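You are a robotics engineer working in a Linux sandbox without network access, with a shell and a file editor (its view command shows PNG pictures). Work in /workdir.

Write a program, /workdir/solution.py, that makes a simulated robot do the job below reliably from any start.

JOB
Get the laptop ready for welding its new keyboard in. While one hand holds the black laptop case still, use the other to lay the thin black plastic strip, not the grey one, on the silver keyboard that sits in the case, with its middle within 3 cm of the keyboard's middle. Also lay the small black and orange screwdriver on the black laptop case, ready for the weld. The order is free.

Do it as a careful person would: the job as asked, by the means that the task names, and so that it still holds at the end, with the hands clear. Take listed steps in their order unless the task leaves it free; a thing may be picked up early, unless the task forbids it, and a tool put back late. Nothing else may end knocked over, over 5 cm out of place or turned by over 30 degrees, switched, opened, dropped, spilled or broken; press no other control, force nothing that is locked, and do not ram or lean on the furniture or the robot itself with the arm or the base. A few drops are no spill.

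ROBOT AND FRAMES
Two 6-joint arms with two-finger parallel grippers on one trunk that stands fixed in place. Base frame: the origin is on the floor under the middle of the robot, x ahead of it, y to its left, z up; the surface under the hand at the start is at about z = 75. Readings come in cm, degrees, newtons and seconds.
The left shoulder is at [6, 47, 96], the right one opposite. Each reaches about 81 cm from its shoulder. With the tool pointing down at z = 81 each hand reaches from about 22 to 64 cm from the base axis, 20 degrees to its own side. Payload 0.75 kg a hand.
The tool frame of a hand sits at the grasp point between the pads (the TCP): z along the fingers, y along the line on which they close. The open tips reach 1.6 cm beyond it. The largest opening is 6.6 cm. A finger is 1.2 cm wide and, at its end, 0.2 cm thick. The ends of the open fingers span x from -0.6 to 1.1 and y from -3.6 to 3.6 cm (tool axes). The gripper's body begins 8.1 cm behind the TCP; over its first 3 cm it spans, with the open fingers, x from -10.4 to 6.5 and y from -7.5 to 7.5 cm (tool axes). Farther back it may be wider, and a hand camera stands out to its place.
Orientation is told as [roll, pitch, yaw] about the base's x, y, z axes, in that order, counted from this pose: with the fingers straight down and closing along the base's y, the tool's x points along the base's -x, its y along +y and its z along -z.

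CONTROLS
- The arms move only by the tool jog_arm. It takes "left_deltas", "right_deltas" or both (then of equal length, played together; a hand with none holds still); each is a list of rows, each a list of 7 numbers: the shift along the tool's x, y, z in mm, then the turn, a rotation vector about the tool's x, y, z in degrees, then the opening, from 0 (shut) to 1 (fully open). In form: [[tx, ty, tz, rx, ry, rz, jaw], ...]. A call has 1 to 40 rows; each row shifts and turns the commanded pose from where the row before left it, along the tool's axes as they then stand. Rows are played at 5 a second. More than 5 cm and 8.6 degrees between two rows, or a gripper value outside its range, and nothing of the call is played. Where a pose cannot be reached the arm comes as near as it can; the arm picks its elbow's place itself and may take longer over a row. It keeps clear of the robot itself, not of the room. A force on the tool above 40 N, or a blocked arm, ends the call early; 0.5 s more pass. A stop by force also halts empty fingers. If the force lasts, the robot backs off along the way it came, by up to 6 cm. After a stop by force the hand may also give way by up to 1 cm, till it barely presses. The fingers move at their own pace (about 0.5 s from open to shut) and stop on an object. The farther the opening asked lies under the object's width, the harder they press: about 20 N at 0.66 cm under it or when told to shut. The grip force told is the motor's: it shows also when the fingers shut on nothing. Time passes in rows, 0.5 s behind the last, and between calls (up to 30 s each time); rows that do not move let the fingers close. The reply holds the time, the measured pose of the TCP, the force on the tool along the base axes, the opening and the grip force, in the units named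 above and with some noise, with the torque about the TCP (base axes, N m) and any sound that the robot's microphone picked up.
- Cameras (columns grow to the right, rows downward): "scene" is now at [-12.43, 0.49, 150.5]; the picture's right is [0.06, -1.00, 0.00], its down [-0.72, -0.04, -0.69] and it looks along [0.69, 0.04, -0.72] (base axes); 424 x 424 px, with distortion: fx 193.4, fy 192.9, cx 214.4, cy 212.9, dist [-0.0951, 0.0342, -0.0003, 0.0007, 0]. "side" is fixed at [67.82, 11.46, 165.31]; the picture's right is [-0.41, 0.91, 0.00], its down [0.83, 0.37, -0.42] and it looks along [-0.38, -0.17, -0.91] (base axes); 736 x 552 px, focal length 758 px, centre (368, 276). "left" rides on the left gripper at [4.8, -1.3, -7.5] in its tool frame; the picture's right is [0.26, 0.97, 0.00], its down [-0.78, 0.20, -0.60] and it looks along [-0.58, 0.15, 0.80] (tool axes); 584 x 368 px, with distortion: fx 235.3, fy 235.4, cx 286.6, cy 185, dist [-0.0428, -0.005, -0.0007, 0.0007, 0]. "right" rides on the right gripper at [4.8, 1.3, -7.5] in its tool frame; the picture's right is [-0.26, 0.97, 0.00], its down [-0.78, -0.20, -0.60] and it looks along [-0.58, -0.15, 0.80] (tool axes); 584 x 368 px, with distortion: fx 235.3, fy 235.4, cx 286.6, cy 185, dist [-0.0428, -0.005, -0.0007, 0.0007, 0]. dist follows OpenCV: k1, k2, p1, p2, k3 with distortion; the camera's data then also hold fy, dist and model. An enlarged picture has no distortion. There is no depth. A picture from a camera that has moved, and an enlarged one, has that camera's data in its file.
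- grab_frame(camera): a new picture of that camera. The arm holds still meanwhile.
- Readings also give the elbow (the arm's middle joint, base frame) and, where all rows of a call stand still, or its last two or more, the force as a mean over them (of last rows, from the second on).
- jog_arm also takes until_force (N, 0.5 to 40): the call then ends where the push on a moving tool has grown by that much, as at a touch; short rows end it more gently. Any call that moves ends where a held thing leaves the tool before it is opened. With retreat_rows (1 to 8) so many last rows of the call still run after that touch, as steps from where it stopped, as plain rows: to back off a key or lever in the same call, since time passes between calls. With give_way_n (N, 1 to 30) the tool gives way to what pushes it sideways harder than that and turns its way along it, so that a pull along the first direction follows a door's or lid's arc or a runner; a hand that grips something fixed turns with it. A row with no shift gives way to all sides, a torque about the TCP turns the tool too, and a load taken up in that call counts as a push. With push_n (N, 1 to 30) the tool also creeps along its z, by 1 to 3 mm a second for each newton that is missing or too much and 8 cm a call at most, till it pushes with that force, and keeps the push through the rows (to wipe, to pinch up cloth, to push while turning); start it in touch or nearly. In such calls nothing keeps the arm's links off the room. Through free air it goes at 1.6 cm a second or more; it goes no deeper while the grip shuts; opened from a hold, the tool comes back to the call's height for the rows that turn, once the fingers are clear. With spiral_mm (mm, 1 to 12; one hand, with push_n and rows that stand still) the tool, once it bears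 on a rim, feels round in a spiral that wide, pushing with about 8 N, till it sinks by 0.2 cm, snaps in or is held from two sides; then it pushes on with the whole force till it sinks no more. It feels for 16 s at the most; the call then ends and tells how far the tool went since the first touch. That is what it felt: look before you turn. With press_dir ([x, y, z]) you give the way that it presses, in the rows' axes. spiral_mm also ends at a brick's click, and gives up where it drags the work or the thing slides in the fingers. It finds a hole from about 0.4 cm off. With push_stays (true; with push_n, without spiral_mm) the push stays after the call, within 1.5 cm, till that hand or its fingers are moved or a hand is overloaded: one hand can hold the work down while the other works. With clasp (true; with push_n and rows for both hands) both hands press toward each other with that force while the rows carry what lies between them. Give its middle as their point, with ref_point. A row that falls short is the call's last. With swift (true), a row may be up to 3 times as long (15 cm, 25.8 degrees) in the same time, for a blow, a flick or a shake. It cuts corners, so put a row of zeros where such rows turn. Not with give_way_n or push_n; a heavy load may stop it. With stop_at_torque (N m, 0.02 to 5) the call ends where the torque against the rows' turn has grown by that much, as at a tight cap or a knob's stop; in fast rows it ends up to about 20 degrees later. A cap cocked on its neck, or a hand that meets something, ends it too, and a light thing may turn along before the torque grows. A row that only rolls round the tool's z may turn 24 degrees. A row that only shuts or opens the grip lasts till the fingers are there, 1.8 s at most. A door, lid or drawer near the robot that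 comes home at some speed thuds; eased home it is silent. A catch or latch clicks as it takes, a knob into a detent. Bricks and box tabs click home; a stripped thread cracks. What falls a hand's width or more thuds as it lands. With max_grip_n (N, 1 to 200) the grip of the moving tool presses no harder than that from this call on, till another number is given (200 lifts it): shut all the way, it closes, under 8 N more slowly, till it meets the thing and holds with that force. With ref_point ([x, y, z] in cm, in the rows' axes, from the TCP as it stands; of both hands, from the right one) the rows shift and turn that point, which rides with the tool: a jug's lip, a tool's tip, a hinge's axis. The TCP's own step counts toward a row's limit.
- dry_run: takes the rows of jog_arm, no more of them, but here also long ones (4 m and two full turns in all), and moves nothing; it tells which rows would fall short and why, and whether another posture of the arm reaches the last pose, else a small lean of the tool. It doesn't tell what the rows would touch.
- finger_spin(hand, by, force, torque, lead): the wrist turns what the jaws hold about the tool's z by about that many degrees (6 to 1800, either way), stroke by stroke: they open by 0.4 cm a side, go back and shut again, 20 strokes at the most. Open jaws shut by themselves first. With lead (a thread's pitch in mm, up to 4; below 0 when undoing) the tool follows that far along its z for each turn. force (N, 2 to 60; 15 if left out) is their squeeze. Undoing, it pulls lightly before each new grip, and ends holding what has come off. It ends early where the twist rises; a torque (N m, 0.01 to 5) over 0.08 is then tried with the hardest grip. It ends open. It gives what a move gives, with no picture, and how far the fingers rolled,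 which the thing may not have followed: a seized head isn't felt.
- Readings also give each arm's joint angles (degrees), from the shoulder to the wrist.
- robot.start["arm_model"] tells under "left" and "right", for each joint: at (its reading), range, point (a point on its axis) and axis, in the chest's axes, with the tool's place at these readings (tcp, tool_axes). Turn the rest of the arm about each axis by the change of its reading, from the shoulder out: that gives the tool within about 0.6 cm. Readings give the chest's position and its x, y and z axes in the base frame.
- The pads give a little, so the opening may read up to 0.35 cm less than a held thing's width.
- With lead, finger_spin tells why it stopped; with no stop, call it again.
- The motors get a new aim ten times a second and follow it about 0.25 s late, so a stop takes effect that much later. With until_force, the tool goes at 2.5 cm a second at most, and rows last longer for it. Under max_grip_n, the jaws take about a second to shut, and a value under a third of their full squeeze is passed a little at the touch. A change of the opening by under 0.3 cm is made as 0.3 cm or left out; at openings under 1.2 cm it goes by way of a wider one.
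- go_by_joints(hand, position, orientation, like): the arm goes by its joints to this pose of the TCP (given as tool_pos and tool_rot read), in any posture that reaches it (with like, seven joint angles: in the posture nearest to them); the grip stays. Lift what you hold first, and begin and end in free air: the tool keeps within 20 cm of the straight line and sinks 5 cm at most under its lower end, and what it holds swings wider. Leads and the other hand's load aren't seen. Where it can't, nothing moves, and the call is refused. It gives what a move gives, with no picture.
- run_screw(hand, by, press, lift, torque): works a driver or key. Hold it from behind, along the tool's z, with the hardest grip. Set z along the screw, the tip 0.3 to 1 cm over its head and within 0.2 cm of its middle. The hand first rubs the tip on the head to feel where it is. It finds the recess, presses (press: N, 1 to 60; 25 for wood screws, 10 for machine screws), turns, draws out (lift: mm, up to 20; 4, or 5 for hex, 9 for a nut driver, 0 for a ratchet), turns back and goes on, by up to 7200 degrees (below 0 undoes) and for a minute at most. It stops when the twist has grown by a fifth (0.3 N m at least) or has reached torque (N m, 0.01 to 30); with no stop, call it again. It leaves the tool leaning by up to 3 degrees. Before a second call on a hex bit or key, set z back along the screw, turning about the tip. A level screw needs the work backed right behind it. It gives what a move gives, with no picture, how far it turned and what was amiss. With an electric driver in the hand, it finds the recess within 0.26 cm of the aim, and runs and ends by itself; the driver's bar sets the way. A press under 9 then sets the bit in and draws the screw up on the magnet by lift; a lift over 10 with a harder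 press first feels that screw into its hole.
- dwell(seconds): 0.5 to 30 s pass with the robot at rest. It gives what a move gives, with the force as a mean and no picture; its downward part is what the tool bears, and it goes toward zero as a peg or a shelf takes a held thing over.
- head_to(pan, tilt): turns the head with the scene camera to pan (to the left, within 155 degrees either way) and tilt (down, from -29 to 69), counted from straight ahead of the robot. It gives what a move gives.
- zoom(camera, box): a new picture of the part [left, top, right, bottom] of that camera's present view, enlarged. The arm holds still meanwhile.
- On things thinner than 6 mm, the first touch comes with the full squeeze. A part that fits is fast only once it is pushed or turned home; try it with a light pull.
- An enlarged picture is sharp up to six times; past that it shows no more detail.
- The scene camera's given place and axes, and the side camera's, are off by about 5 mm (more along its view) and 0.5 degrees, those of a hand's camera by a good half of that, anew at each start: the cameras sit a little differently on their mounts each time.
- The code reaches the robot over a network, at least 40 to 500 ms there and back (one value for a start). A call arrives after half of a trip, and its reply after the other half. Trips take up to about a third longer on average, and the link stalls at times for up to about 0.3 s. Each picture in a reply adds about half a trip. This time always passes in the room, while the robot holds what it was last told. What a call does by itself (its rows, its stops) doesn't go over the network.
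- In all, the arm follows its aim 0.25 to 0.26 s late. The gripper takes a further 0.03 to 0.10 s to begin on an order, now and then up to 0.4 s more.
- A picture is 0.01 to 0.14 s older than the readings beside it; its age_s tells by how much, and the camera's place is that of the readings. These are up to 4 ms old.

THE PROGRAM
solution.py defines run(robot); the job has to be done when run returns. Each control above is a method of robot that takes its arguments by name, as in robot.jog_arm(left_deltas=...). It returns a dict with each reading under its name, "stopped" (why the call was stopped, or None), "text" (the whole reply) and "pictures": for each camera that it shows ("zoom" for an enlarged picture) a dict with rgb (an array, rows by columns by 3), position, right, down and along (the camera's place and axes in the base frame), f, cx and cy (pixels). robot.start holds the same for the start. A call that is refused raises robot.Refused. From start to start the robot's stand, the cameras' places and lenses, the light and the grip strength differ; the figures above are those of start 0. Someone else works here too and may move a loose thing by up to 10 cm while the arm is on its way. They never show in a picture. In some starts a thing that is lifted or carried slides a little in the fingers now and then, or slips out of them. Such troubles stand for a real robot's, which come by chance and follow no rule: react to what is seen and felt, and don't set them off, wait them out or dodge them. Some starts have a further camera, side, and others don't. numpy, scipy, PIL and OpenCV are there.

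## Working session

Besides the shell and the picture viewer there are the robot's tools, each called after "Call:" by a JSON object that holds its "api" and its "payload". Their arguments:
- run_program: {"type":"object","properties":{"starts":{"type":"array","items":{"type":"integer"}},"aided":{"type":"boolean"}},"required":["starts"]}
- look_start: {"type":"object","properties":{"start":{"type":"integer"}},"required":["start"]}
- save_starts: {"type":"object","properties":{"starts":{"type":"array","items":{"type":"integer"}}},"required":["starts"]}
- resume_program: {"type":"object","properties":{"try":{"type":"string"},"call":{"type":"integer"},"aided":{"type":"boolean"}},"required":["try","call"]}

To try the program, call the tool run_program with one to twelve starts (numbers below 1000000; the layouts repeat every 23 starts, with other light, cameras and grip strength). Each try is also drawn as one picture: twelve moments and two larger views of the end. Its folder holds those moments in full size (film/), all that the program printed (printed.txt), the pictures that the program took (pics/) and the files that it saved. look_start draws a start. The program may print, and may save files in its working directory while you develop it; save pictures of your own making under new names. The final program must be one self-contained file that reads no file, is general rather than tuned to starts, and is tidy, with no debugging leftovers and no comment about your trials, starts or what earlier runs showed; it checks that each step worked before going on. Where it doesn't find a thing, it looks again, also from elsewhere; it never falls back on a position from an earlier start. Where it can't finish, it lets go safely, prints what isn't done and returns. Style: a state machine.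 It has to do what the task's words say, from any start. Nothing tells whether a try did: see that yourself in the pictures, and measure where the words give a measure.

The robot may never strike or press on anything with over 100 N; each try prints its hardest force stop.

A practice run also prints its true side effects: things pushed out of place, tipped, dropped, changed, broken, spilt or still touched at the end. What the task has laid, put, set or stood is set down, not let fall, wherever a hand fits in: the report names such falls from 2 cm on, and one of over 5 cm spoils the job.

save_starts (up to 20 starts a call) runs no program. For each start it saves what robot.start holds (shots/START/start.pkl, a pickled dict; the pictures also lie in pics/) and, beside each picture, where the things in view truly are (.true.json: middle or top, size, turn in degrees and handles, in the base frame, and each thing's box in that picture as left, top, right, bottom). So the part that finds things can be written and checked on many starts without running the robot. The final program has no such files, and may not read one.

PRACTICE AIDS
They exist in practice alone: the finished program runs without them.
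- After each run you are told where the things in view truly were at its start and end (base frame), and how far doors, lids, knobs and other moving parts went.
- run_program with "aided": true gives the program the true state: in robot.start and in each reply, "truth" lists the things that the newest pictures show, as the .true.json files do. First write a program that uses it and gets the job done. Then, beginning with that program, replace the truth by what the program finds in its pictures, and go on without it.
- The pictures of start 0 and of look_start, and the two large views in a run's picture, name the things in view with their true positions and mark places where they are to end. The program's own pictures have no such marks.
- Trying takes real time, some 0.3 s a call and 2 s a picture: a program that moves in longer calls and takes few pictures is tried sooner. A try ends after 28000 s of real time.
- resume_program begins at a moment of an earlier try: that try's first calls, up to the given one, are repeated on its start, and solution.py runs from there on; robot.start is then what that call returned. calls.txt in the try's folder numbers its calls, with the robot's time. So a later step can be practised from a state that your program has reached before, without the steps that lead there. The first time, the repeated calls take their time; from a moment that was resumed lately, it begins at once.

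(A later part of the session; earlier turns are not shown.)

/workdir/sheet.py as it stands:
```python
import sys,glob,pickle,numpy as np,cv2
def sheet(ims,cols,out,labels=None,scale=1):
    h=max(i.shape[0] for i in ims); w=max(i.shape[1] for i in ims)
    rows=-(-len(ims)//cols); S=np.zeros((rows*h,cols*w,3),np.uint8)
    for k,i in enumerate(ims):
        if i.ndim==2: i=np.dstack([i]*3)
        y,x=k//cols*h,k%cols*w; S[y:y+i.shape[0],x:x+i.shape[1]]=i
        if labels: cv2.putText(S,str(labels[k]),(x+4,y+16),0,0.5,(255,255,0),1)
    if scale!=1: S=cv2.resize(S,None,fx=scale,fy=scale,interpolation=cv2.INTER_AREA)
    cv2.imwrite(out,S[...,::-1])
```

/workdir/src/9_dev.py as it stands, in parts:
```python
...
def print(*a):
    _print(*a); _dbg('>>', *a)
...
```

```bash
cd /workdir && ls && wc -l src/*.py && cat src/1_head.py src/2_vision.py
```

```text
a2.py
a3.py
an1.py
build.sh
ed.py
exp.py
final.py
kin0.py
lib0.py
pics
runs
sheet.py
shots
show.sh
solution.py
src
start0
t_reg.py
t_vis.py
t_vis2.py
t_vis3.py
util_truth.py
v
vis0.py
   87 src/1_head.py
  210 src/2_vision.py
  216 src/3_arm.py
  327 src/4_job.py
   53 src/9_dev.py
  893 total
"""Get the laptop ready for welding its keyboard in.

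One hand holds the case down while the other lays the black strip on the middle of the
keyboard; then the screwdriver is laid on the case's palm rest.  The scene camera finds the
things and checks the results; the hand cameras guide each grip.

Lengths are in cm and angles in degrees, in the base frame unless a comment says otherwise.
"""
from dataclasses import dataclass, replace
from enum import Enum, auto
from itertools import product
from typing import Callable

import cv2
import numpy as np
from scipy.optimize import least_squares
from scipy.spatial.transform import Rotation

UP = np.array([0.0, 0.0, 1.0])
TOOL_DOWN = np.diag([-1.0, 1.0, -1.0])
TABLE_Z = 75.0
WORK_Z = TABLE_Z + 0.7              # the mat's ridges, the keyboard and the inside of the case
HANDLE_Z = TABLE_Z + 2.0            # the screwdriver's handle where it lies
WORK_AREA = np.array([45.0, 0.0, WORK_Z])

KEYBOARD_SIZE = (31.0, 13.0)
KEYBOARD_COVERED = 0.8              # by the case, on the side away from the palm rest
PALM_REST_DEPTH = 8.6
MAT_REACH = 25.0                    # how far the mat extends from the keyboard's middle
STRIP_SIZE = (9.7, 1.8)
HANDLE_SIZE = (7.6, 2.5)            # from the orange collar to the orange cap
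TIP_LENGTH = 1.6                    # from the TCP to the fingertips
TIP_WIDTH = 1.1
FULL_OPENING = 6.6
# Points on the gripper's body, in the tool's axes, and the corner (x, z) of the robot's own platform.
HAND_OUTLINE = np.array(list(product((-10.4, -5.0, 0.0, 6.5), (-7.5, 0.0, 7.5), (-8.1, -11.1))))
PLATFORM_CORNER = np.array([18.3, 83.8])


class Setback(Exception):
    """A step did not work out; the hands withdraw and the job goes on from a new look."""


# ---------------------------------------------------------------- geometry

def heading(yaw):
    return np.array([np.cos(np.radians(yaw)), np.sin(np.radians(yaw)), 0.0])


def turn_by(rotation_vector):
    return Rotation.from_rotvec(rotation_vector, degrees=True).as_matrix()


def turn_of(matrix):
    return Rotation.from_matrix(matrix).as_rotvec(degrees=True)


def angle_between(axes, other_axes):
    return float(np.linalg.norm(turn_of(axes @ other_axes.T)))


def tool_axes(roll=0.0, pitch=0.0, yaw=0.0):
    return Rotation.from_euler("xyz", [roll, pitch, yaw], degrees=True).as_matrix() @ TOOL_DOWN


def level_distance(a, b):
    return float(np.linalg.norm((a - b)[:2]))


@dataclass
class Spot:
    """Where a thing lies: its middle, the heading of its length and how well it was matched."""
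    centre: np.ndarray
    yaw: float
    score: float = 0.0

    def point(self, along, across):
        return self.centre + along * heading(self.yaw) + across * heading(self.yaw + 90)

    def shifted(self, shift):
        return replace(self, centre=self.centre + shift)

    def local(self, point):
        offset = point - self.centre
        return offset @ heading(self.yaw), offset @ heading(self.yaw + 90)


# ---------------------------------------------------------------- vision

class View:
    """A picture, freed of distortion, with its camera."""

    def __init__(self, picture):
        self.place = np.array(picture["position"], float)
        axes = np.column_stack([picture["right"], picture["down"], picture["along"]])
        self.axes = Rotation.from_matrix(axes).as_matrix()
        self.lens = np.array([[picture["f"], 0, picture["cx"]],
                              [0, picture.get("fy", picture["f"]), picture["cy"]], [0, 0, 1.0]])
        self.rgb = np.ascontiguousarray(picture["rgb"])
        if np.any(picture.get("dist", 0)):
            self.rgb = cv2.undistort(self.rgb, self.lens, np.array(picture["dist"], float))

    def pixel(self, point):
        image = self.lens @ self.axes.T @ (point - self.place)
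        return image[:2] / image[2]

    def rays(self, pixels):
        rays = np.column_stack([pixels, np.ones(len(pixels))]) @ np.linalg.inv(self.lens).T @ self.axes.T
        return rays / np.linalg.norm(rays, axis=1, keepdims=True)

    def turn_about(self, turn, pivot):
        self.place = pivot + turn @ (self.place - pivot)
        self.axes = turn @ self.axes


class Patch:
    """A square piece of a plane, cut from a view and seen head-on; its columns run along."""

    def __init__(self, view, origin, along, across, half, step):
        self.step, self.half = step, int(round(half / step))
        corner = origin - self.half * step * (along + across)
        to_picture = view.lens @ view.axes.T @ np.column_stack([along * step, across * step, corner - view.place])
        rgb = cv2.warpPerspective(view.rgb, to_picture, (2 * self.half + 1,) * 2, borderValue=(128,) * 3,
                                  flags=cv2.INTER_LINEAR | cv2.WARP_INVERSE_MAP)
        self.red, self.green, self.blue = cv2.split(np.log(rgb.astype(np.float32) + 12))
        self.light = np.maximum(np.maximum(self.red, self.green), self.blue)
        self.white = np.minimum(np.minimum(self.red, self.green), self.blue)

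    def shifted(self, layer, along, across):
        shift = np.array([[1, 0, along / self.step], [0, 1, across / self.step]])
        return cv2.warpAffine(layer, shift, layer.shape, borderMode=cv2.BORDER_REPLICATE,
                              flags=cv2.INTER_LINEAR | cv2.WARP_INVERSE_MAP)

    def mean(self, layer, along, across, length, width):
        """For each pixel, the layer's mean over a box that lies at this offset from the pixel."""
        box = tuple(2 * int(size / self.step / 2) + 1 for size in (length, width))
        return self.shifted(cv2.blur(layer, box), along, across)

    def edges(self, along, across):
        """From 0 to 1, how much the colour changes between this offset and the opposite one."""
        steps = [np.abs(self.shifted(layer, along, across) - self.shifted(layer, -along, -across))
                 for layer in (self.red, self.blue)]
        return np.tanh(np.maximum(*steps) / 0.3)

    def peak(self, scores, reach):
        """The highest score within reach of the middle, and its offset along and across."""
        offsets = (np.arange(len(scores)) - self.half) * self.step
        scores = np.where(np.hypot(*np.meshgrid(offsets, offsets)) <= reach, scores, -np.inf)
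        row, column = np.unravel_index(np.argmax(scores), scores.shape)
        return float(scores[row, column]), offsets[column], offsets[row]


def match(view, pattern, size, centre, reach, yaws, step):
    """The best place for a level pattern of about this size within reach of a point."""
    spots = []
    for yaw in yaws:
        patch = Patch(view, centre, heading(yaw), heading(yaw + 90), reach + size / 2, step)
        score, along, across = patch.peak(pattern(patch), reach)
        spots.append(Spot(Spot(centre, yaw).point(along, across), float(yaw), score))
    return max(spots, key=lambda spot: spot.score)


def search(view, pattern, size, centre, reach, yaws, step):
    """A coarse match, then a fine one round it."""
    rough = match(view, pattern, size, centre, reach, yaws, step)
    fine_yaws = rough.yaw + (yaws[1] - yaws[0]) * np.linspace(-1, 1, 9)
    return match(view, pattern, size, rough.centre, 4 * step, fine_yaws, step / 2)


def keyboard_pattern(patch):
    """A silver rectangle in a black frame, with the palm rest on the pattern's left."""
    length, width = KEYBOARD_SIZE[0], KEYBOARD_SIZE[1] - KEYBOARD_COVERED
    middle = KEYBOARD_COVERED / 2
    rim = 0
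    for side in (-1, 1):
        rim += patch.mean(patch.white, 0, middle + side * (width / 2 - 0.6), length, 1.2)
        rim -= patch.mean(patch.light, 0, middle + side * (width / 2 + 0.6), length, 1.2)
        rim += patch.mean(patch.white, side * (length / 2 - 0.6), middle, 1.2, width)
        rim -= patch.mean(patch.light, side * (length / 2 + 0.6), middle, 1.2, width)
    palm_rest = patch.mean(2 * patch.light - patch.white, 0, middle + width / 2 + 3.5, length, 6.0)
    return 0.8 * rim / 4 + 0.2 * (patch.mean(patch.white, 0, middle, length, width) - palm_rest)


def black_strip_pattern(patch):
    """A strip that is evenly darker than its surroundings, at its sides and at both ends."""
    length, width = STRIP_SIZE
    thirds = (-length / 3, 0, length / 3)
    inside = np.max([patch.mean(patch.light, at, 0, length / 3 - 0.5, width - 0.6) for at in thirds], axis=0)
    around = [patch.mean(patch.light, at, side * (width / 2 + 0.35), length / 3, 0.3)
              for at in thirds for side in (-1, 1)]
    around += [patch.mean(patch.light, side * (length / 2 + 0.5), 0, 0.5, width) for side in (-1, 1)]
    contrast = np.minimum(np.array(around) - inside, 0.8)
    too_light = np.maximum(inside - np.percentile(patch.light[::4, ::4], 85) + 1.0, 0)
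    return 0.6 * contrast.min(axis=0) + 0.4 * contrast.mean(axis=0) - 2 * too_light


def strip_outline_pattern(patch):
    """The outline of a smooth, colourless strip; from close by, glare may make it any shade."""
    length, width = STRIP_SIZE
    side_edges, end_edges = patch.edges(0, 0.1), patch.edges(0.15, 0)
    sides = [patch.mean(side_edges, 0, side * width / 2, length - 0.6, 0.1) for side in (-1, 1)]
    ends = [patch.mean(end_edges, side * length / 2, 0, 0.5, width - 0.6) for side in (-1, 1)]
    flaws = np.maximum(np.maximum(side_edges, end_edges), np.tanh(np.maximum(patch.blue - patch.red - 0.3, 0) / 0.3))
    return 0.35 * sum(sides) + 0.15 * sum(ends) - patch.mean(flaws, 0, 0, length - 1.0, width - 0.6)


def handle_pattern(patch):
    """A black handle with an orange ring at either end."""
    length, width = HANDLE_SIZE
    orange = np.clip(patch.red - patch.green - 0.25, 0, 0.6) / 0.6
    rings = [patch.mean(orange, side * length / 2, 0, 1.2, 1.6) for side in (-1, 1)]
    beyond = sum(patch.mean(orange, side * (length / 2 + 1.8), 0, 1.2, width) for side in (-1, 1))
    darkness = np.percentile(patch.light[::4, ::4], 85) - patch.mean(patch.white, 0, 0, length - 2.0, width - 0.6)
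    return (np.sqrt(np.maximum(rings[0] * rings[1], 0)) - beyond) * np.clip(darkness, 0, 1.5)


def case_shift(reference, view, keyboard, reach):
    """How far the case appears shifted in a view against a reference view, and how well the two agree."""
    def edge_directions(source, half):
        patch = Patch(source, keyboard.centre, heading(keyboard.yaw), heading(keyboard.yaw + 90), half, 0.1)
        fields = []
        for layer in (patch.red, patch.blue):
            slopes = np.array(np.gradient(cv2.GaussianBlur(layer, (0, 0), 2.0)))
            fields += list(slopes / np.sqrt((slopes ** 2).sum(axis=0) + 0.03 ** 2))
        return np.dstack(fields).astype(np.float32)

    half = KEYBOARD_SIZE[0] / 2 + 2.5
    case = edge_directions(reference, half)[int((half - KEYBOARD_SIZE[1] / 2 - 2.5) / 0.1):]
    surroundings = edge_directions(view, half + reach)
    surroundings = surroundings[-len(case) - 2 * round(reach / 0.1):]
    _, score, _, (column, row) = cv2.minMaxLoc(cv2.matchTemplate(surroundings, case, cv2.TM_CCORR_NORMED))
    return keyboard.point(0.1 * column - reach, 0.1 * row - reach) - keyboard.centre, score


def orientation_error(view, keyboard, spread):
    """The turn that makes the straight edges in view run level, along or across the keyboard.

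    The joints' readings miss a hand's true orientation by several degrees; the edges of the
    keyboard, the case and the mat round it show by how much.  Spread is how large the turn is
    expected to be; what the edges leave open is taken as no turn.
    """
    shades = (255 * (view.rgb[..., 2] / 255) ** 0.6).astype(np.uint8)
    segments = cv2.createLineSegmentDetector(cv2.LSD_REFINE_STD).detect(shades)[0]
    if segments is None:
        return np.eye(3)
    segments = segments.reshape(-1, 4)
    starts, ends = view.rays(segments[:, :2]), view.rays(segments[:, 2:])
    middles, spans = starts + ends, starts - ends
    lengths = np.linalg.norm(segments[:, :2] - segments[:, 2:], axis=1)
    on_table = view.place + middles * (WORK_Z - view.place[2]) / np.minimum(middles[:, 2:], -0.01)
    usable = (lengths > 15) & (np.abs(keyboard.local(on_table)).max(axis=0) < MAT_REACH)
    middles, spans, lengths = middles[usable], spans[usable], lengths[usable]
    grid = np.array([heading(keyboard.yaw), heading(keyboard.yaw + 90)])

    def misses(rotation_vector):
        """In pixels, how far each edge's ends lie off the nearer direction of the grid."""
        normals = np.cross(middles[None], (grid @ turn_by(rotation_vector))[:, None])
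        normals /= np.linalg.norm(normals, axis=2, keepdims=True)
        along, across = (normals * spans).sum(axis=2) * view.lens[0, 0] / 2
        return np.where(np.abs(along) < np.abs(across), along, across)

    def support(rotation_vector):
        fitting = np.exp(-0.5 * (misses(rotation_vector) / (0.4 + 0.008 * lengths)) ** 2)
        return lengths @ fitting * (1 - 0.01 * rotation_vector @ rotation_vector / spread ** 2)

    steps = spread * np.linspace(-2, 2, 13)
    best = max(np.stack(np.meshgrid(steps, steps, steps), axis=-1).reshape(-1, 3), key=support)
    for scale in (0.6, 0.4, 0.3):
        best = least_squares(lambda vector: np.r_[np.tanh(misses(vector) / scale), vector / spread], best).x
    return turn_by(best)


def fingertip_offset(view, tcp, axes, opening):
    """How far from their nominal place the fingertips appear, along the tool's x and y.

    Each tip shows as a dark wedge: a straight inner edge and a front edge that slopes back.
    Gives None where the tips do not stand out.
    """
    patch = Patch(view, tcp + TIP_LENGTH * axes[:, 2], axes[:, 0], axes[:, 1], opening / 2 + 3.0, 0.025)

    def step_up(along, across, out_along, out_across, length, width):
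        outside = patch.mean(patch.light, along + out_along, across + out_across, length, width)
        inside = patch.mean(patch.light, along - out_along, across - out_across, length, width)
        return np.tanh(outside - inside)

    fits = []
    for gap in opening * np.linspace(0.94, 1.06, 5):
        scores = 0
        for side in (-1, 1):
            scores += step_up(0, side * gap / 2, 0, -side * 0.06, TIP_WIDTH - 0.2, 0.08) / 4
            for out in (0.3, 0.6, 0.9, 1.2):
                scores += step_up(TIP_WIDTH / 2 - 0.42 * out, side * (gap / 2 + out), 0.12, 0, 0.12, 0.2) / 16
        fits.append(patch.peak(scores, 1.1))
    score, along, across = max(fits)
    return np.array([along, across, 0.0]) if score > 0.35 else None
```

```bash
cd /workdir && cat src/3_arm.py
```

```text
# ---------------------------------------------------------------- the robot

class Link:
    """The robot's controls, with the newest readings kept at hand."""

    def __init__(self, robot):
        self.robot = robot
        self.readings = robot.start

    def act(self, control, **arguments):
        try:
            self.readings = getattr(self.robot, control)(**arguments)
        except self.robot.Refused as refusal:
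            raise Setback(f"{control} was refused: {refusal}")
        if self.readings["stopped"]:
            raise Setback(f"{control} was stopped: {self.readings['stopped']}")

    def look(self, camera):
        return View(self.robot.grab_frame(camera=camera)["pictures"][camera])

    def look_closer(self, camera, box):
        return View(self.robot.zoom(camera=camera, box=box)["pictures"]["zoom"])


class Kinematics:
    """One arm's chain of six joints, from the model that the robot gives."""

    def __init__(self, start, side):
        model = start["arm_model"][side]
        chest_axes, chest = np.array(start["chest axes"]).T, np.array(start["chest position"])
        self.real = [index for index, axis in enumerate(model["axis"]) if np.any(axis)]
        self.home = np.array(model["at"])[self.real]
        self.ranges = np.array(model["range"])[self.real]
        self.points = np.array(model["point"])[self.real] @ chest_axes.T + chest
        axes = np.array(model["axis"])[self.real] @ chest_axes.T
        self.axes = axes / np.linalg.norm(axes, axis=1, keepdims=True)
        self.tcp = chest_axes @ model["tcp"] + chest
        self.tool = Rotation.from_matrix(chest_axes @ np.array(model["tool_axes"]).T).as_matrix()
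        self.shoulder, elbow, wrist = self.points[[1, 2, 4]]
        self.span = np.linalg.norm(elbow - self.shoulder) + np.linalg.norm(wrist - elbow)
        self.hand_length = np.linalg.norm(self.tcp - wrist)

    def forward(self, joints):
        """The TCP, the tool's axes and the Jacobian."""
        turn, shift, points, axes = np.eye(3), np.zeros(3), [], []
        for point, axis, angle in zip(self.points, self.axes, joints - self.home):
            points.append(turn @ point + shift)
            axes.append(turn @ axis)
            turn = turn @ cv2.Rodrigues(axis * np.radians(angle))[0]
            shift = points[-1] - turn @ point
        tcp, axes = turn @ self.tcp + shift, np.array(axes)
        return tcp, turn @ self.tool, np.vstack([np.radians(np.cross(axes, tcp - np.array(points)).T), axes.T])

    def inverse(self, tcp, axes, joints):
        """The joint angles for a pose, close to the given ones; None where there are none."""
        for _ in range(30):
            at, at_axes, jacobian = self.forward(joints)
            miss = np.r_[tcp - at, turn_of(axes @ at_axes.T)]
            if np.abs(miss).max() < 0.002:
                in_range = np.all((joints > self.ranges[:, 0] + 2) & (joints < self.ranges[:, 1] - 2))
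                return joints if in_range else None
            change = np.linalg.solve(jacobian.T @ jacobian + 1e-5 * np.eye(6), jacobian.T @ miss)
            joints = joints + change * min(1.0, 15 / np.abs(change).max())
        return None

    def line(self, joints, tcp, axes, step):
        """The joint angles along a straight line to a pose; None where it cannot be followed."""
        first, first_axes, _ = self.forward(joints)
        turn = turn_of(axes @ first_axes.T)
        count = int(max(np.linalg.norm(tcp - first) / step, np.linalg.norm(turn) / 6)) + 1
        path = [joints]
        for part in np.linspace(0, 1, count + 1)[1:]:
            joints = self.inverse(first + part * (tcp - first), turn_by(part * turn) @ first_axes, joints)
            if joints is None or np.abs(joints - path[-1]).max() > 35:
                return None
            path.append(joints)
        return path

    def stretch(self, tcp, axes):
        """How much of the arm's span a pose takes."""
        return np.linalg.norm(tcp - self.hand_length * axes[:, 2] - self.shoulder) / self.span


class Arm:
    """One arm, steered by the point between its fingertips and by the tool's true axes."""

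    # How far a joint's command has to come back before friction lets the joint follow.
    SLACK = np.array([0.25, 1.9, 1.2, 0.5, 0.6, 0.4])
    MAX_STRETCH = 0.955

    def __init__(self, link, side):
        self.link, self.side = link, side
        self.outward = 1 if side == "left" else -1
        self.kinematics = Kinematics(link.readings, side)
        self.jaw = 1.0
        self.directions = np.zeros(6)       # the way each joint last went
        self.correction = np.eye(3)         # from the tool's axes as read to the true ones
        self.camera_shift = np.zeros(3)     # of the camera on its mount, in the tool's axes

    def reading(self, name):
        return np.array(self.link.readings[f"{self.side}_{name}"])

    @property
    def joints(self):
        return self.reading("joint angles")[self.kinematics.real]

    @property
    def axes(self):
        return self.correction @ tool_axes(*self.reading("tool_rot"))

    @property
    def tip(self):
        return self.reading("tool_pos") + TIP_LENGTH * self.axes[:, 2]

    @property
    def opening(self):
        return float(self.reading("grip_width"))

    @property
    def pressing(self):
        return bool(self.link.readings.get(f"{self.side}_still pressing with"))

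    def as_read(self, tip, axes):
        return tip - TIP_LENGTH * axes[:, 2], self.correction.T @ axes

    def can_follow(self, route):
        """Whether the arm gets to these poses (tip, axes) in turn, clear of the platform and not stretched out."""
        for tip, axes in route:
            outline = tip + (HAND_OUTLINE - [0, 0, TIP_LENGTH]) @ axes.T
            if np.all(outline[:, ::2] < PLATFORM_CORNER, axis=1).any():
                return False
        poses = [self.as_read(*pose) for pose in route]
        if max(self.kinematics.stretch(*pose) for pose in poses) > self.MAX_STRETCH:
            return False
        path = [self.joints]
        for pose in poses:
            path = path and self.kinematics.line(path[-1], *pose, step=4.0)
        return bool(path)

    def play(self, rows, **options):
        for first in range(0, len(rows), 40):
            self.link.act("jog_arm", **{f"{self.side}_deltas": rows[first:first + 40]}, **options)

    def still_rows(self, count):
        return [[0.0] * 6 + [self.jaw]] * count

    def rows_between(self, joints, next_joints):
        tcp, axes, _ = self.kinematics.forward(joints)
        next_tcp, next_axes, _ = self.kinematics.forward(next_joints)
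        shift, turn = next_tcp - tcp, turn_of(axes.T @ next_axes)
        count = int(max(np.linalg.norm(shift) / 4.5, np.linalg.norm(turn) / 8)) + 1
        return [[*(10 * (axes @ turn_by(turn * row / count)).T @ shift / count).tolist(),
                 *(turn / count).tolist(), self.jaw] for row in range(count)]

    def move(self, tip, axes, step=2.5):
        """Go in a straight line, by step cm a row, taking up the slack of each joint that turns back."""
        path = self.kinematics.line(self.joints, *self.as_read(tip, axes), step)
        if path is None:
            raise Setback(f"the {self.side} arm does not reach its aim")
        commands, turned_at = [path[0] + self.directions * self.SLACK / 2], path[0]
        for joints in path[1:]:
            moved = np.abs(joints - turned_at) > 0.15
            self.directions = np.where(moved, np.sign(joints - turned_at), self.directions)
            turned_at = np.where(moved, joints, turned_at)
            commands.append(joints + self.directions * self.SLACK / 2)
        self.play([row for pair in zip(commands, commands[1:]) for row in self.rows_between(*pair)])

    def settle(self, tip, axes, within=0.5, step=2.5):
        """Move, and correct until the readings are within so many cm of the aim."""
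        for _ in range(5):
            if np.linalg.norm(tip - self.tip) < within and angle_between(axes, self.axes) < 1 + 2 * within:
                return
            self.move(tip, axes, step)
        if np.linalg.norm(tip - self.tip) > within + 1.0:
            raise Setback(f"the {self.side} arm does not get to its aim")

    def rise_to(self, height):
        if self.tip[2] < height - 0.5:
            self.settle(np.r_[self.tip[:2], height], self.axes, within=0.8, step=1.0)

    def park(self):
        self.rise_to(WORK_Z + 8.0)
        self.jaw = 1.0
        self.settle(np.array([28.0, self.outward * 33.0, WORK_Z + 19.0]), tool_axes(), within=2.5, step=3.5)

    def set_opening(self, opening, **options):
        self.jaw = opening / FULL_OPENING
        self.play(self.still_rows(3), **options)

    def press_down(self, force, **options):
        """Creep down until the hand bears on something; each push is longer than the joints' slack."""
        down = (tool_axes(*self.reading("tool_rot")).T @ -UP).tolist()
        for _ in range(4):
            height = self.tip[2]
            self.play(self.still_rows(int(np.ceil(36 / force))), push_n=force, press_dir=down, **options)
            if height - self.tip[2] < 0.15:
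                return
        raise Setback(f"the {self.side} hand finds nothing to rest on")

    def look(self, keyboard, spread):
        """The hand camera's view, after bringing the corrections of the tool's pose up to date."""
        view, tcp, axes = self.link.look(self.side), self.reading("tool_pos"), tool_axes(*self.reading("tool_rot"))
        view.place += axes @ self.camera_shift
        view.turn_about(self.correction, tcp)
        turn = orientation_error(view, keyboard, spread)
        view.turn_about(turn, tcp)
        self.correction = turn @ self.correction
        return view

    def calibrate_camera(self, view):
        """Shift the camera on its mount so that the fingertips appear where they are."""
        offset = fingertip_offset(view, self.reading("tool_pos"), self.axes, self.opening)
        if offset is not None:
            self.camera_shift -= offset
```

```bash
cd /workdir && cat src/4_job.py
```

```text
# ---------------------------------------------------------------- the job

@dataclass(frozen=True)
class Item:
    """A thing to be laid down: how it is recognised, how it is gripped and where it belongs."""
    name: str
    height: float               # of the part that is matched, where it lies
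    size: float                 # of the patterns
    far_pattern: Callable       # for the scene camera, with the least score that counts
    far_score: float
    near_pattern: Callable      # for a hand camera right above it, likewise
    near_score: float
    opening: float              # of the fingers round it
    precision: float            # with which they have to be centred on it
    widths: tuple               # the least and the most that they read when they hold it
    grip_force: float
    shifts: tuple               # grip points along it, best first
    best_pitch: float
    roll_cost: float            # how badly it takes fingertips at unequal heights
    goal_across: float          # from the keyboard's middle towards the palm rest
    goal_lean: float            # of the hand, away from the palm rest, as it sets it down
    zone: tuple                 # where it counts as laid: ranges along and across the keyboard


STRIP = Item(name="black strip", height=WORK_Z, size=12.0,
             far_pattern=black_strip_pattern, far_score=0.3, near_pattern=strip_outline_pattern, near_score=0.3,
             opening=3.0, precision=0.25, widths=(1.45, 2.0), grip_force=12, shifts=(0, -1.2, 1.2, -2.4, 2.4),
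             best_pitch=20, roll_cost=4.0, goal_across=0.0, goal_lean=0.0, zone=((-1.7, 1.7), (-1.7, 1.7)))
SCREWDRIVER = Item(name="screwdriver", height=HANDLE_Z, size=13.0,
                   far_pattern=handle_pattern, far_score=0.15, near_pattern=handle_pattern, near_score=0.1,
                   opening=4.6, precision=0.4, widths=(1.6, 2.9), grip_force=20, shifts=(0,),
                   best_pitch=5, roll_cost=2.5, goal_across=10.0, goal_lean=10.0, zone=((-5.5, 5.5), (7.5, 14.5)))
ITEMS = (STRIP, SCREWDRIVER)


@dataclass(frozen=True)
class Grip:
    """Where along a thing the fingers take it, and how the hand leans across it and along it."""
    shift: float
    roll: float
    pitch: float

    def pose(self, spot, lift):
        """The point between the fingertips, so high above the work, and the tool's axes."""
        lean = Rotation.from_euler("yxz", [self.pitch, self.roll, spot.yaw], degrees=True)
        return np.r_[spot.point(self.shift, 0)[:2], WORK_Z + lift], lean.as_matrix() @ TOOL_DOWN


@dataclass
class Finding:
    """An item and the keyboard, as one view shows them."""
    spot: Spot
    keyboard: Spot
    view: View

    @property
    def on_keyboard(self):
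        return self.keyboard.local(self.spot.centre)


class State(Enum):
    SURVEY = auto()
    HOLD_CASE = auto()
    ALIGN = auto()
    TAKE = auto()
    CARRY = auto()
    SET_DOWN = auto()
    RECOVER = auto()
    END = auto()


class Job:
    MAX_ATTEMPTS = 7
    MAX_SETBACKS = 16
    SIGHT_LIFT, HOVER_LIFT, CLOSE_LIFT, CARRY_LIFT = 10.0, 5.0, 1.6, 2.5    # of the fingertips

    def __init__(self, robot):
        self.link = Link(robot)
        self.arms = [Arm(self.link, "left"), Arm(self.link, "right")]
        self.overview = View(robot.start["pictures"]["scene"])
        self.attempts = dict.fromkeys(ITEMS, 0)
        self.setbacks = 0
        self.open_items = list(ITEMS)
        self.laid_with_case_held = False
        self.first_view = self.finding = None
        self.keyboard = self.item = self.spot = self.grip = self.worker = self.holder = None

    def run(self):
        steps = {State.SURVEY: self.survey, State.HOLD_CASE: self.hold_case, State.ALIGN: self.align,
                 State.TAKE: self.take, State.CARRY: self.carry, State.SET_DOWN: self.set_down,
                 State.RECOVER: self.recover}
        state = State.SURVEY
        while state is not State.END:
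            try:
                state = steps[state]()
            except Setback as setback:
                print(f"{state.name}: {setback}")
                self.setbacks += 1
                state = State.RECOVER if self.setbacks <= self.MAX_SETBACKS + 2 else State.END
        for item in self.open_items:
            print(f"Not done: the {item.name} is not seen in its place.")
        if not self.open_items:
            print("Done: the strip lies on the keyboard and the screwdriver on the case.")

    # ---- finding things

    def scene_view(self, point):
        height, width = self.overview.rgb.shape[:2]
        half = int(0.37 * self.overview.lens[0, 0])
        column, row = np.clip(self.overview.pixel(point), half, [width - half, height - half]).astype(int).tolist()
        return self.link.look_closer("scene", [column - half, row - half, column + half, row + half])

    def viewpoints(self):
        """Views of the work area: the scene camera's first, then further ones for what it misses."""
        self.first_view = self.scene_view(WORK_AREA)
        yield self.first_view
        for side in (1, -1):
            yield self.scene_view(WORK_AREA + [8.0, side * 18.0, 0.0])
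        for arm in self.arms:
            arm.settle(WORK_AREA + [0.0, arm.outward * 14.0, 20.0], tool_axes(0, 20, arm.outward * 90), within=2.0)
            view = arm.look(self.keyboard or Spot(WORK_AREA, 0.0), spread=4.5)
            arm.park()
            yield view

    def find_items(self):
        """For each item that is found: its place, the keyboard's place and the view that shows both."""
        found = {}
        for view in self.viewpoints():
            keyboard = search(view, keyboard_pattern, 36, WORK_AREA, 25, np.arange(-180, 180, 5), 0.4)
            if keyboard.score < 0.25:
                continue
            for item in set(ITEMS) - set(found):
                spot = search(view, item.far_pattern, item.size, np.r_[keyboard.centre[:2], item.height], 40,
                              np.arange(-90, 90, 4), 0.15)
                if spot.score > item.far_score:
                    found[item] = Finding(spot, keyboard, view)
            if len(found) == len(ITEMS):
                break
        return found

    def is_done(self, item, finding):
        if not all(low < at < high for at, (low, high) in zip(finding.on_keyboard, item.zone)):
            return False
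        if item is STRIP:
            return self.laid_with_case_held
        return abs(heading(finding.spot.yaw) @ heading(finding.keyboard.yaw)) > np.cos(np.radians(20))

    def sight_case(self, arm):
        """Look down on the case with a hand's camera: that shows how the hand truly stands.

        The keyboard and the item are shifted to where this hand has to look for them.
        """
        outward = self.keyboard.yaw + (0 if arm.outward * heading(self.keyboard.yaw)[1] > 0 else 180)
        arm.jaw = STRIP.opening / FULL_OPENING
        arm.settle(self.keyboard.centre + self.SIGHT_LIFT * UP, tool_axes(0, 28, outward), within=2.0)
        view = arm.look(self.keyboard, spread=4.5)
        shift, agreement = case_shift(self.finding.view, view, self.finding.keyboard, 4.0)
        if agreement < 0.1:
            raise Setback("the case is not where it was seen")
        arm.calibrate_camera(view)
        self.keyboard, self.spot = self.finding.keyboard.shifted(shift), self.finding.spot.shifted(shift)

    # ---- planning

    def goal_pose(self, spot, grip, lift):
        """The hand above the item's goal, where it is to lie lengthwise, turned the shorter way."""
        turn = (self.keyboard.yaw - spot.yaw + 90) % 180 - 90
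        goal = Spot(self.keyboard.point(0, self.item.goal_across), spot.yaw + turn)
        roll = self.item.goal_lean * np.sign(heading(goal.yaw) @ heading(self.keyboard.yaw))
        return replace(grip, roll=roll).pose(goal, lift)

    def carry_route(self, spot, grip):
        """A low way to the goal, in across the keyboard's middle and so clear of the flat lead at its end."""
        route = [self.goal_pose(spot, grip, self.CARRY_LIFT)]
        if self.keyboard.local(spot.centre)[1] < -KEYBOARD_SIZE[1]:
            entry = Spot(self.keyboard.point(0, -0.65 * KEYBOARD_SIZE[1]), spot.yaw)
            route.insert(0, grip.pose(entry, self.CARRY_LIFT))
        return route

    def feasible(self, arm, spot, grip):
        return arm.can_follow([grip.pose(spot, self.HOVER_LIFT), grip.pose(spot, -0.7),
                               *self.carry_route(spot, grip), self.goal_pose(spot, grip, 0.0)])

    def plan_grip(self, arms, spots):
        """The best grip within reach, as (arm, spot, grip); each new attempt prefers another point."""
        item = self.item
        wanted_shift = item.shifts[(self.attempts[item] - 1) % min(3, len(item.shifts))]

        def cost(option):
            grip = option[2]
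            body_low = 2 * max(abs(grip.pitch) - 25, 0)
            camera_low = 30 if grip.pitch < 0 else 0
            return (abs(grip.pitch - item.best_pitch) + body_low + camera_low + item.roll_cost * abs(grip.roll)
                    + 5 * abs(grip.shift - wanted_shift))

        grips = [Grip(*values) for values in product(item.shifts, range(-24, 25, 3), range(-30, 36, 5))]
        for option in sorted(product(arms, spots, grips), key=cost):
            if self.feasible(*option):
                return option
        raise Setback(f"the {item.name} is out of reach")

    # ---- states

    def survey(self):
        """With the hands out of the way, see what is in place and choose what to do next."""
        for arm in self.arms:
            arm.park()
        found = self.find_items()
        self.open_items = [item for item in ITEMS if item not in found or not self.is_done(item, found[item])]
        candidates = [item for item in self.open_items if item in found and self.attempts[item] < self.MAX_ATTEMPTS]
        if not candidates or self.setbacks >= self.MAX_SETBACKS:
            return State.END
        in_the_way = SCREWDRIVER in candidates and abs(found[SCREWDRIVER].on_keyboard[1]) < KEYBOARD_SIZE[1] / 2 + 1
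        self.item = SCREWDRIVER if in_the_way else candidates[0]
        self.attempts[self.item] += 1
        self.finding = found[self.item]
        self.keyboard, spot = self.finding.keyboard, self.finding.spot
        self.worker, self.finding.spot, _ = self.plan_grip(self.arms, [spot, Spot(spot.centre, spot.yaw + 180)])
        print(f"The {self.worker.side} hand goes for the {self.item.name}.")
        return State.HOLD_CASE if self.item is STRIP else State.ALIGN

    def hold_case(self):
        """Press the other hand's shut fingers on the palm rest, and leave them there."""
        self.holder = arm = next(arm for arm in self.arms if arm is not self.worker)
        self.sight_case(arm)
        outward = 9.0 if SCREWDRIVER in self.open_items else 13.0
        point = self.keyboard.point(outward * np.sign(arm.outward * heading(self.keyboard.yaw)[1]),
                                    KEYBOARD_SIZE[1] / 2 + 2.5)
        axes = tool_axes(-12 * arm.outward, 0, 0)
        if not arm.can_follow([(point, axes)]):
            raise Setback("the palm rest is out of reach")
        arm.jaw = 0.0
        arm.settle(point + 8.0 * UP, axes, within=1.5)
        arm.settle(point + 1.5 * UP, axes, within=0.4, step=1.5)
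        arm.press_down(5, push_stays=True)
        if not arm.pressing or abs(arm.tip[2] - WORK_Z) > 1.2 or level_distance(arm.tip, point) > 1.5:
            raise Setback("the holding hand does not rest on the case")
        shift, agreement = case_shift(self.first_view, self.scene_view(WORK_AREA), self.finding.keyboard, 4.0)
        if agreement < 0.4 or np.linalg.norm(shift) > 1.0:
            raise Setback("the case has moved")
        return State.ALIGN

    def align(self):
        """Bring the open fingers down over the item, looking anew at each step."""
        arm, item = self.worker, self.item
        self.sight_case(arm)
        arm.jaw = item.opening / FULL_OPENING
        self.grip = self.plan_grip([arm], [self.spot])[2]
        lift, reach, within = self.HOVER_LIFT, 2.5, 0.8
        for _ in range(6):
            arm.settle(*self.grip.pose(self.spot, lift), within, step=lift / 2)
            view = arm.look(self.keyboard, spread=1.0)
            self.spot = search(view, item.near_pattern, item.size, self.spot.centre, reach,
                               self.spot.yaw + np.arange(-9, 10, 3), 0.06)
            if self.spot.score < item.near_score:
                raise Setback(f"the {item.name} is not where it was seen")
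            along, across = self.spot.local(arm.tip)
            if (lift == self.CLOSE_LIFT and abs(across) < item.precision and abs(along - self.grip.shift) < 0.7
                    and angle_between(self.grip.pose(self.spot, lift)[1], arm.axes) < 12 * item.precision):
                return State.TAKE
            if lift == self.HOVER_LIFT and not self.feasible(arm, self.spot, self.grip):
                self.grip = self.plan_grip([arm], [self.spot])[2]
            lift, reach, within = self.CLOSE_LIFT, 1.5, 0.8 * item.precision
        raise Setback(f"the fingers do not come to rest over the {item.name}")

    def take(self):
        """Lower the fingertips to what the item lies on, grip it and lift it.

        The hand gives way as it shuts, so that a finger caught on a ridge of the mat does no harm.
        """
        arm = self.worker
        arm.move(*self.grip.pose(self.spot, 0.7), step=0.5)
        arm.press_down(2)
        arm.set_opening(0.0, max_grip_n=self.item.grip_force, give_way_n=1)
        self.check_grip()
        arm.rise_to(WORK_Z + self.CARRY_LIFT)
        self.check_grip()
        return State.CARRY

    def check_grip(self):
        least, most = self.item.widths
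        if not least < self.worker.opening < most:
            raise Setback(f"the fingers, {self.worker.opening:.2f} cm apart, do not hold the {self.item.name}")

    def carry(self):
        for pose in self.carry_route(self.spot, self.grip):
            self.worker.settle(*pose, within=0.8, step=1.5)
            self.check_grip()
        return State.SET_DOWN

    def set_down(self):
        """With the case still held, lower the item until it or the fingers touch, let go and withdraw."""
        if self.holder and not self.holder.pressing:
            self.holder.press_down(5, push_stays=True)
        self.worker.move(*self.goal_pose(self.spot, self.grip, 1.0), step=0.5)
        self.let_go()
        self.withdraw()
        return State.SURVEY

    def let_go(self):
        """Open the working hand, after lowering it to a touch if it holds anything."""
        if self.worker.opening > 0.15:
            self.worker.press_down(2)
        if self.item is STRIP:
            self.laid_with_case_held = self.holder.pressing
        self.worker.set_opening(self.item.opening)

    def withdraw(self):
        for arm in filter(None, (self.worker, self.holder)):
            arm.park()
        self.worker = self.holder = None

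    def recover(self):
        """Set down whatever the fingers hold, where they are, and withdraw."""
        try:
            if self.worker and self.worker.jaw == 0.0:
                self.let_go()
            self.withdraw()
        except Setback:
            if self.holder:
                self.holder.rise_to(WORK_Z + 5.0)       # a blocked holding hand stops the other one too
            raise
        return State.SURVEY


def run(robot):
    Job(robot).run()
```

```bash
cd /workdir && cat src/9_dev.py build.sh ed.py show.sh a3.py; ls runs
```

```text
# ---- development wrapper
import sys as _sys, pickle as _pickle, traceback as _tb
_run = run
class _Spy:
    def __init__(s, robot):
        s._r = robot; s.start = robot.start; s.Refused = robot.Refused; s.log = []
    def __getattr__(s, name):
        f = getattr(s._r, name)
        def g(**kw):
            fr = _sys._getframe(1); names = []
            while fr and len(names) < 8:
                names.append(fr.f_code.co_name); fr = fr.f_back
            r = f(**kw)
            s.log.append(dict(name=name, kw=kw, r=r, stack=names))
            n = len(s.log)
            if name == 'jog_arm':
                h = 'left' if 'left_deltas' in kw else 'right'
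                o = {k: v for k, v in kw.items() if 'deltas' not in k and k != 'press_dir'}
                st = [x for x in names if x not in ('act', 'play', 'run', '_run')][:3]
                _dbg(f"#{n} t={r['time']} {'<'.join(st)} {h[0]} n={len(kw[h+'_deltas'])} p={r[h+'_tool_pos']} r={r[h+'_tool_rot']} F={r[h+'_ft_force']} w={r[h+'_grip_width']} {o or ''} {r['stopped'] or ''}")
            else:
                _dbg(f"#{n} {name} {kw}")
            return r
        return g
_out = None
def _dbg(*a):
    _out.write(' '.join(map(str, a)) + '\n'); _out.flush()
_search, _print = search, print
def print(*a):
    _print(*a); _dbg('>>', *a)
def search(view, pattern, *a):
    sp = _search(view, pattern, *a); _dbg(f"   {pattern.__name__} {sp.centre.round(2)} yaw={sp.yaw:.1f} s={sp.score:.2f}"); return sp
_cs = case_shift
def case_shift(*a):
    r = _cs(*a); _dbg(f"   case_shift {r[0].round(2)} {r[1]:.2f}"); return r
_move, _look, _plan = Arm.move, Arm.look, Job.plan_grip
def _m(self, tip, axes, step=2.5):
    _move(self, tip, axes, step); _dbg(f"      aim {tip.round(2)} miss {(self.tip-tip).round(2)} {turn_of(self.axes@axes.T).round(1)}")
def _l(self, keyboard, spread):
    v = _look(self, keyboard, spread); _dbg(f"   E={turn_of(self.correction).round(1)} shift={self.camera_shift.round(2)}"); return v
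def _p(self, arms, spots):
    r = _plan(self, arms, spots); _dbg('   plan', r[0].side, round(r[1].yaw), r[2]); return r
Arm.move, Arm.look, Job.plan_grip = _m, _l, _p
def run(robot):
    global _out
    _out = open('out.txt', 'w'); spy = _Spy(robot)
    try:
        _run(spy)
    except Exception:
        _dbg(_tb.format_exc()); _print(_tb.format_exc()[-600:])
    _pickle.dump((robot.start, spy.log), open('log.pkl', 'wb'))
#!/bin/bash
cd /workdir
cat src/1_head.py src/2_vision.py src/3_arm.py src/4_job.py > final.py
if [ "$1" = final ]; then cp final.py solution.py; else cat final.py src/9_dev.py $2 > solution.py; fi
python -c "import solution"
def sub(path, *pairs):
    s=open(path).read()
    for a,b in zip(pairs[::2],pairs[1::2]):
        assert s.count(a)==1,(s.count(a),a)
        s=s.replace(a,b)
    open(path,'w').write(s)
def between(path,a,b,new):
    s=open(path).read(); i=s.index(a); j=s.index(b,i) if b else len(s)
    open(path,'w').write(s[:i]+new+s[j:])
#!/bin/bash
# compact view: show.sh run [from] [to]
grep -v -e '^      aim' -e 'move<_m<settle' -e 'E=\[' -e keyboard_pattern -e grab_frame -e ' zoom ' runs/$1/out.txt | sed -e 's/<<module>//; s/{.*}//; s/ t=[0-9.]*//; s/_pattern//' | cut -c1-170 | sed -n "${2:-1},${3:-200}p"
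import pickle,sys
from sheet import sheet
exec(open('src/1_head.py').read()+open('src/2_vision.py').read())
def pics(run,ns):
    st,L=pickle.load(open(f'runs/{run}/log.pkl','rb'))
    return [list(L[n-1]['r']['pictures'].values())[0] for n in ns]
if __name__=='__main__':
    ims=[];lab=[]
    for a in sys.argv[3:]:
        run,ns=a.split(':'); ns=[int(x) for x in ns.split(',')]
        ims+=[p['rgb'] for p in pics(run,ns)]; lab+=[f'{run} #{n}' for n in ns]
    sheet(ims,int(sys.argv[1]),'v/a.png',lab,float(sys.argv[2]))
003_start0
004_start0
005_start0
006_start0
007_start0
008_start0
008_start1
008_start2
008_start3
008_start4
008_start5
008_start6
008_start7
008_start8
008_start9
009_start0
010_start0
010_start7
011_start7
012_start2
012_start4
012_start7
```

```bash
cd /workdir && grep -n -e ' zoom ' -e '>>' -e black_strip runs/012_start2/out.txt | cut -c1-150 | head -60; echo; grep -n -e ' zoom ' -e '>>' -e black_strip runs/012_start7/out.txt | cut -c1-150 | head -30
```

```text
5:#3 zoom {'camera': 'scene', 'box': [183, 155, 309, 281]}
7:   black_strip_pattern [49.26  6.94 75.7 ] yaw=72.0 s=0.80
10:>> The left hand goes for the black strip.
24:#11 zoom {'camera': 'scene', 'box': [183, 155, 309, 281]}
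66:#33 zoom {'camera': 'scene', 'box': [183, 155, 309, 281]}
68:   black_strip_pattern [41.75 21.08 75.7 ] yaw=-3.0 s=0.59
71:>> The left hand goes for the black strip.
85:#41 zoom {'camera': 'scene', 'box': [183, 155, 309, 281]}
108:>> TAKE: the fingers, 0.28 cm apart, do not hold the black strip
119:#58 zoom {'camera': 'scene', 'box': [183, 155, 309, 281]}
121:   black_strip_pattern [41.88 20.96 75.7 ] yaw=-3.0 s=0.60
124:>> The left hand goes for the black strip.
138:#66 zoom {'camera': 'scene', 'box': [183, 155, 309, 281]}
163:>> TAKE: the fingers, 2.16 cm apart, do not hold the black strip
174:#84 zoom {'camera': 'scene', 'box': [183, 155, 309, 281]}
176:   black_strip_pattern [41.96 20.95 75.7 ] yaw=-3.0 s=0.62
179:>> The left hand goes for the black strip.
191:#91 zoom {'camera': 'scene', 'box': [183, 155, 309, 281]}
216:>> TAKE: the fingers, 0.28 cm apart, do not hold the black strip
229:#110 zoom {'camera': 'scene', 'box': [183, 155, 309, 281]}
231:   black_strip_pattern [42.19 20.82 75.7 ] yaw=-5.0 s=0.55
234:>> The left hand goes for the black strip.
248:#118 zoom {'camera': 'scene', 'box': [183, 155, 309, 281]}
271:>> TAKE: the fingers, 0.28 cm apart, do not hold the black strip
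282:#135 zoom {'camera': 'scene', 'box': [183, 155, 309, 281]}
284:   black_strip_pattern [42.43 20.31 75.7 ] yaw=-7.0 s=0.39
287:>> The left hand goes for the black strip.
301:#143 zoom {'camera': 'scene', 'box': [183, 155, 309, 281]}
341:>> TAKE: the fingers, 2.12 cm apart, do not hold the black strip
354:#169 zoom {'camera': 'scene', 'box': [183, 155, 309, 281]}
356:   black_strip_pattern [37.72  3.15 75.7 ] yaw=86.0 s=0.59
359:>> The right hand goes for the screwdriver.
400:#191 zoom {'camera': 'scene', 'box': [183, 155, 309, 281]}
402:   black_strip_pattern [43.81 20.42 75.7 ] yaw=-9.0 s=0.41
405:>> The left hand goes for the black strip.
419:#199 zoom {'camera': 'scene', 'box': [183, 155, 309, 281]}
447:>> TAKE: the fingers, 0.28 cm apart, do not hold the black strip
458:#218 zoom {'camera': 'scene', 'box': [183, 155, 309, 281]}
460:   black_strip_pattern [38.12  3.32 75.7 ] yaw=85.0 s=0.57
462:>> Done: the strip lies on the keyboard and the screwdriver on the case.

5:#3 zoom {'camera': 'scene', 'box': [165, 150, 315, 300]}
7:   black_strip_pattern [45.41 11.92 75.7 ] yaw=71.0 s=0.80
10:>> The left hand goes for the black strip.
24:#11 zoom {'camera': 'scene', 'box': [165, 150, 315, 300]}
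58:>> CARRY: jog_arm was stopped: stopped in row 5 (left hand): the held thing left the tool; the commanded pose is now the measured one
70:#34 zoom {'camera': 'scene', 'box': [165, 150, 315, 300]}
72:   black_strip_pattern [61.94  1.37 75.7 ] yaw=-81.0 s=0.46
75:>> The left hand goes for the black strip.
87:#41 zoom {'camera': 'scene', 'box': [165, 150, 315, 300]}
94:>> ALIGN: the black strip is out of reach
101:#47 zoom {'camera': 'scene', 'box': [165, 150, 315, 300]}
103:   black_strip_pattern [38.35 25.7  75.7 ] yaw=-5.0 s=0.49
106:>> The left hand goes for the black strip.
118:#54 zoom {'camera': 'scene', 'box': [165, 150, 315, 300]}
143:>> TAKE: the fingers, 2.29 cm apart, do not hold the black strip
154:#72 zoom {'camera': 'scene', 'box': [165, 150, 315, 300]}
156:   black_strip_pattern [38.32 25.75 75.7 ] yaw=-5.0 s=0.48
159:>> The left hand goes for the black strip.
171:#79 zoom {'camera': 'scene', 'box': [165, 150, 315, 300]}
202:>> TAKE: the fingers, 2.23 cm apart, do not hold the black strip
213:#100 zoom {'camera': 'scene', 'box': [165, 150, 315, 300]}
215:   black_strip_pattern [38.36 25.77 75.7 ] yaw=-5.0 s=0.50
218:>> The left hand goes for the black strip.
230:#107 zoom {'camera': 'scene', 'box': [165, 150, 315, 300]}
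253:>> TAKE: the fingers, 0.26 cm apart, do not hold the black strip
264:#124 zoom {'camera': 'scene', 'box': [165, 150, 315, 300]}
266:   black_strip_pattern [38.39 25.68 75.7 ] yaw=-5.0 s=0.51
269:>> The left hand goes for the black strip.
281:#131 zoom {'camera': 'scene', 'box': [165, 150, 315, 300]}
312:>> TAKE: the fingers, 2.15 cm apart, do not hold the black strip
```

```bash
cd /workdir && python a3.py 2 1.0 012_start2:3,33 012_start7:3,34 && python -c "
from PIL import Image; print(Image.open('v/a.png').size)"
```

```text
(848, 848)
```

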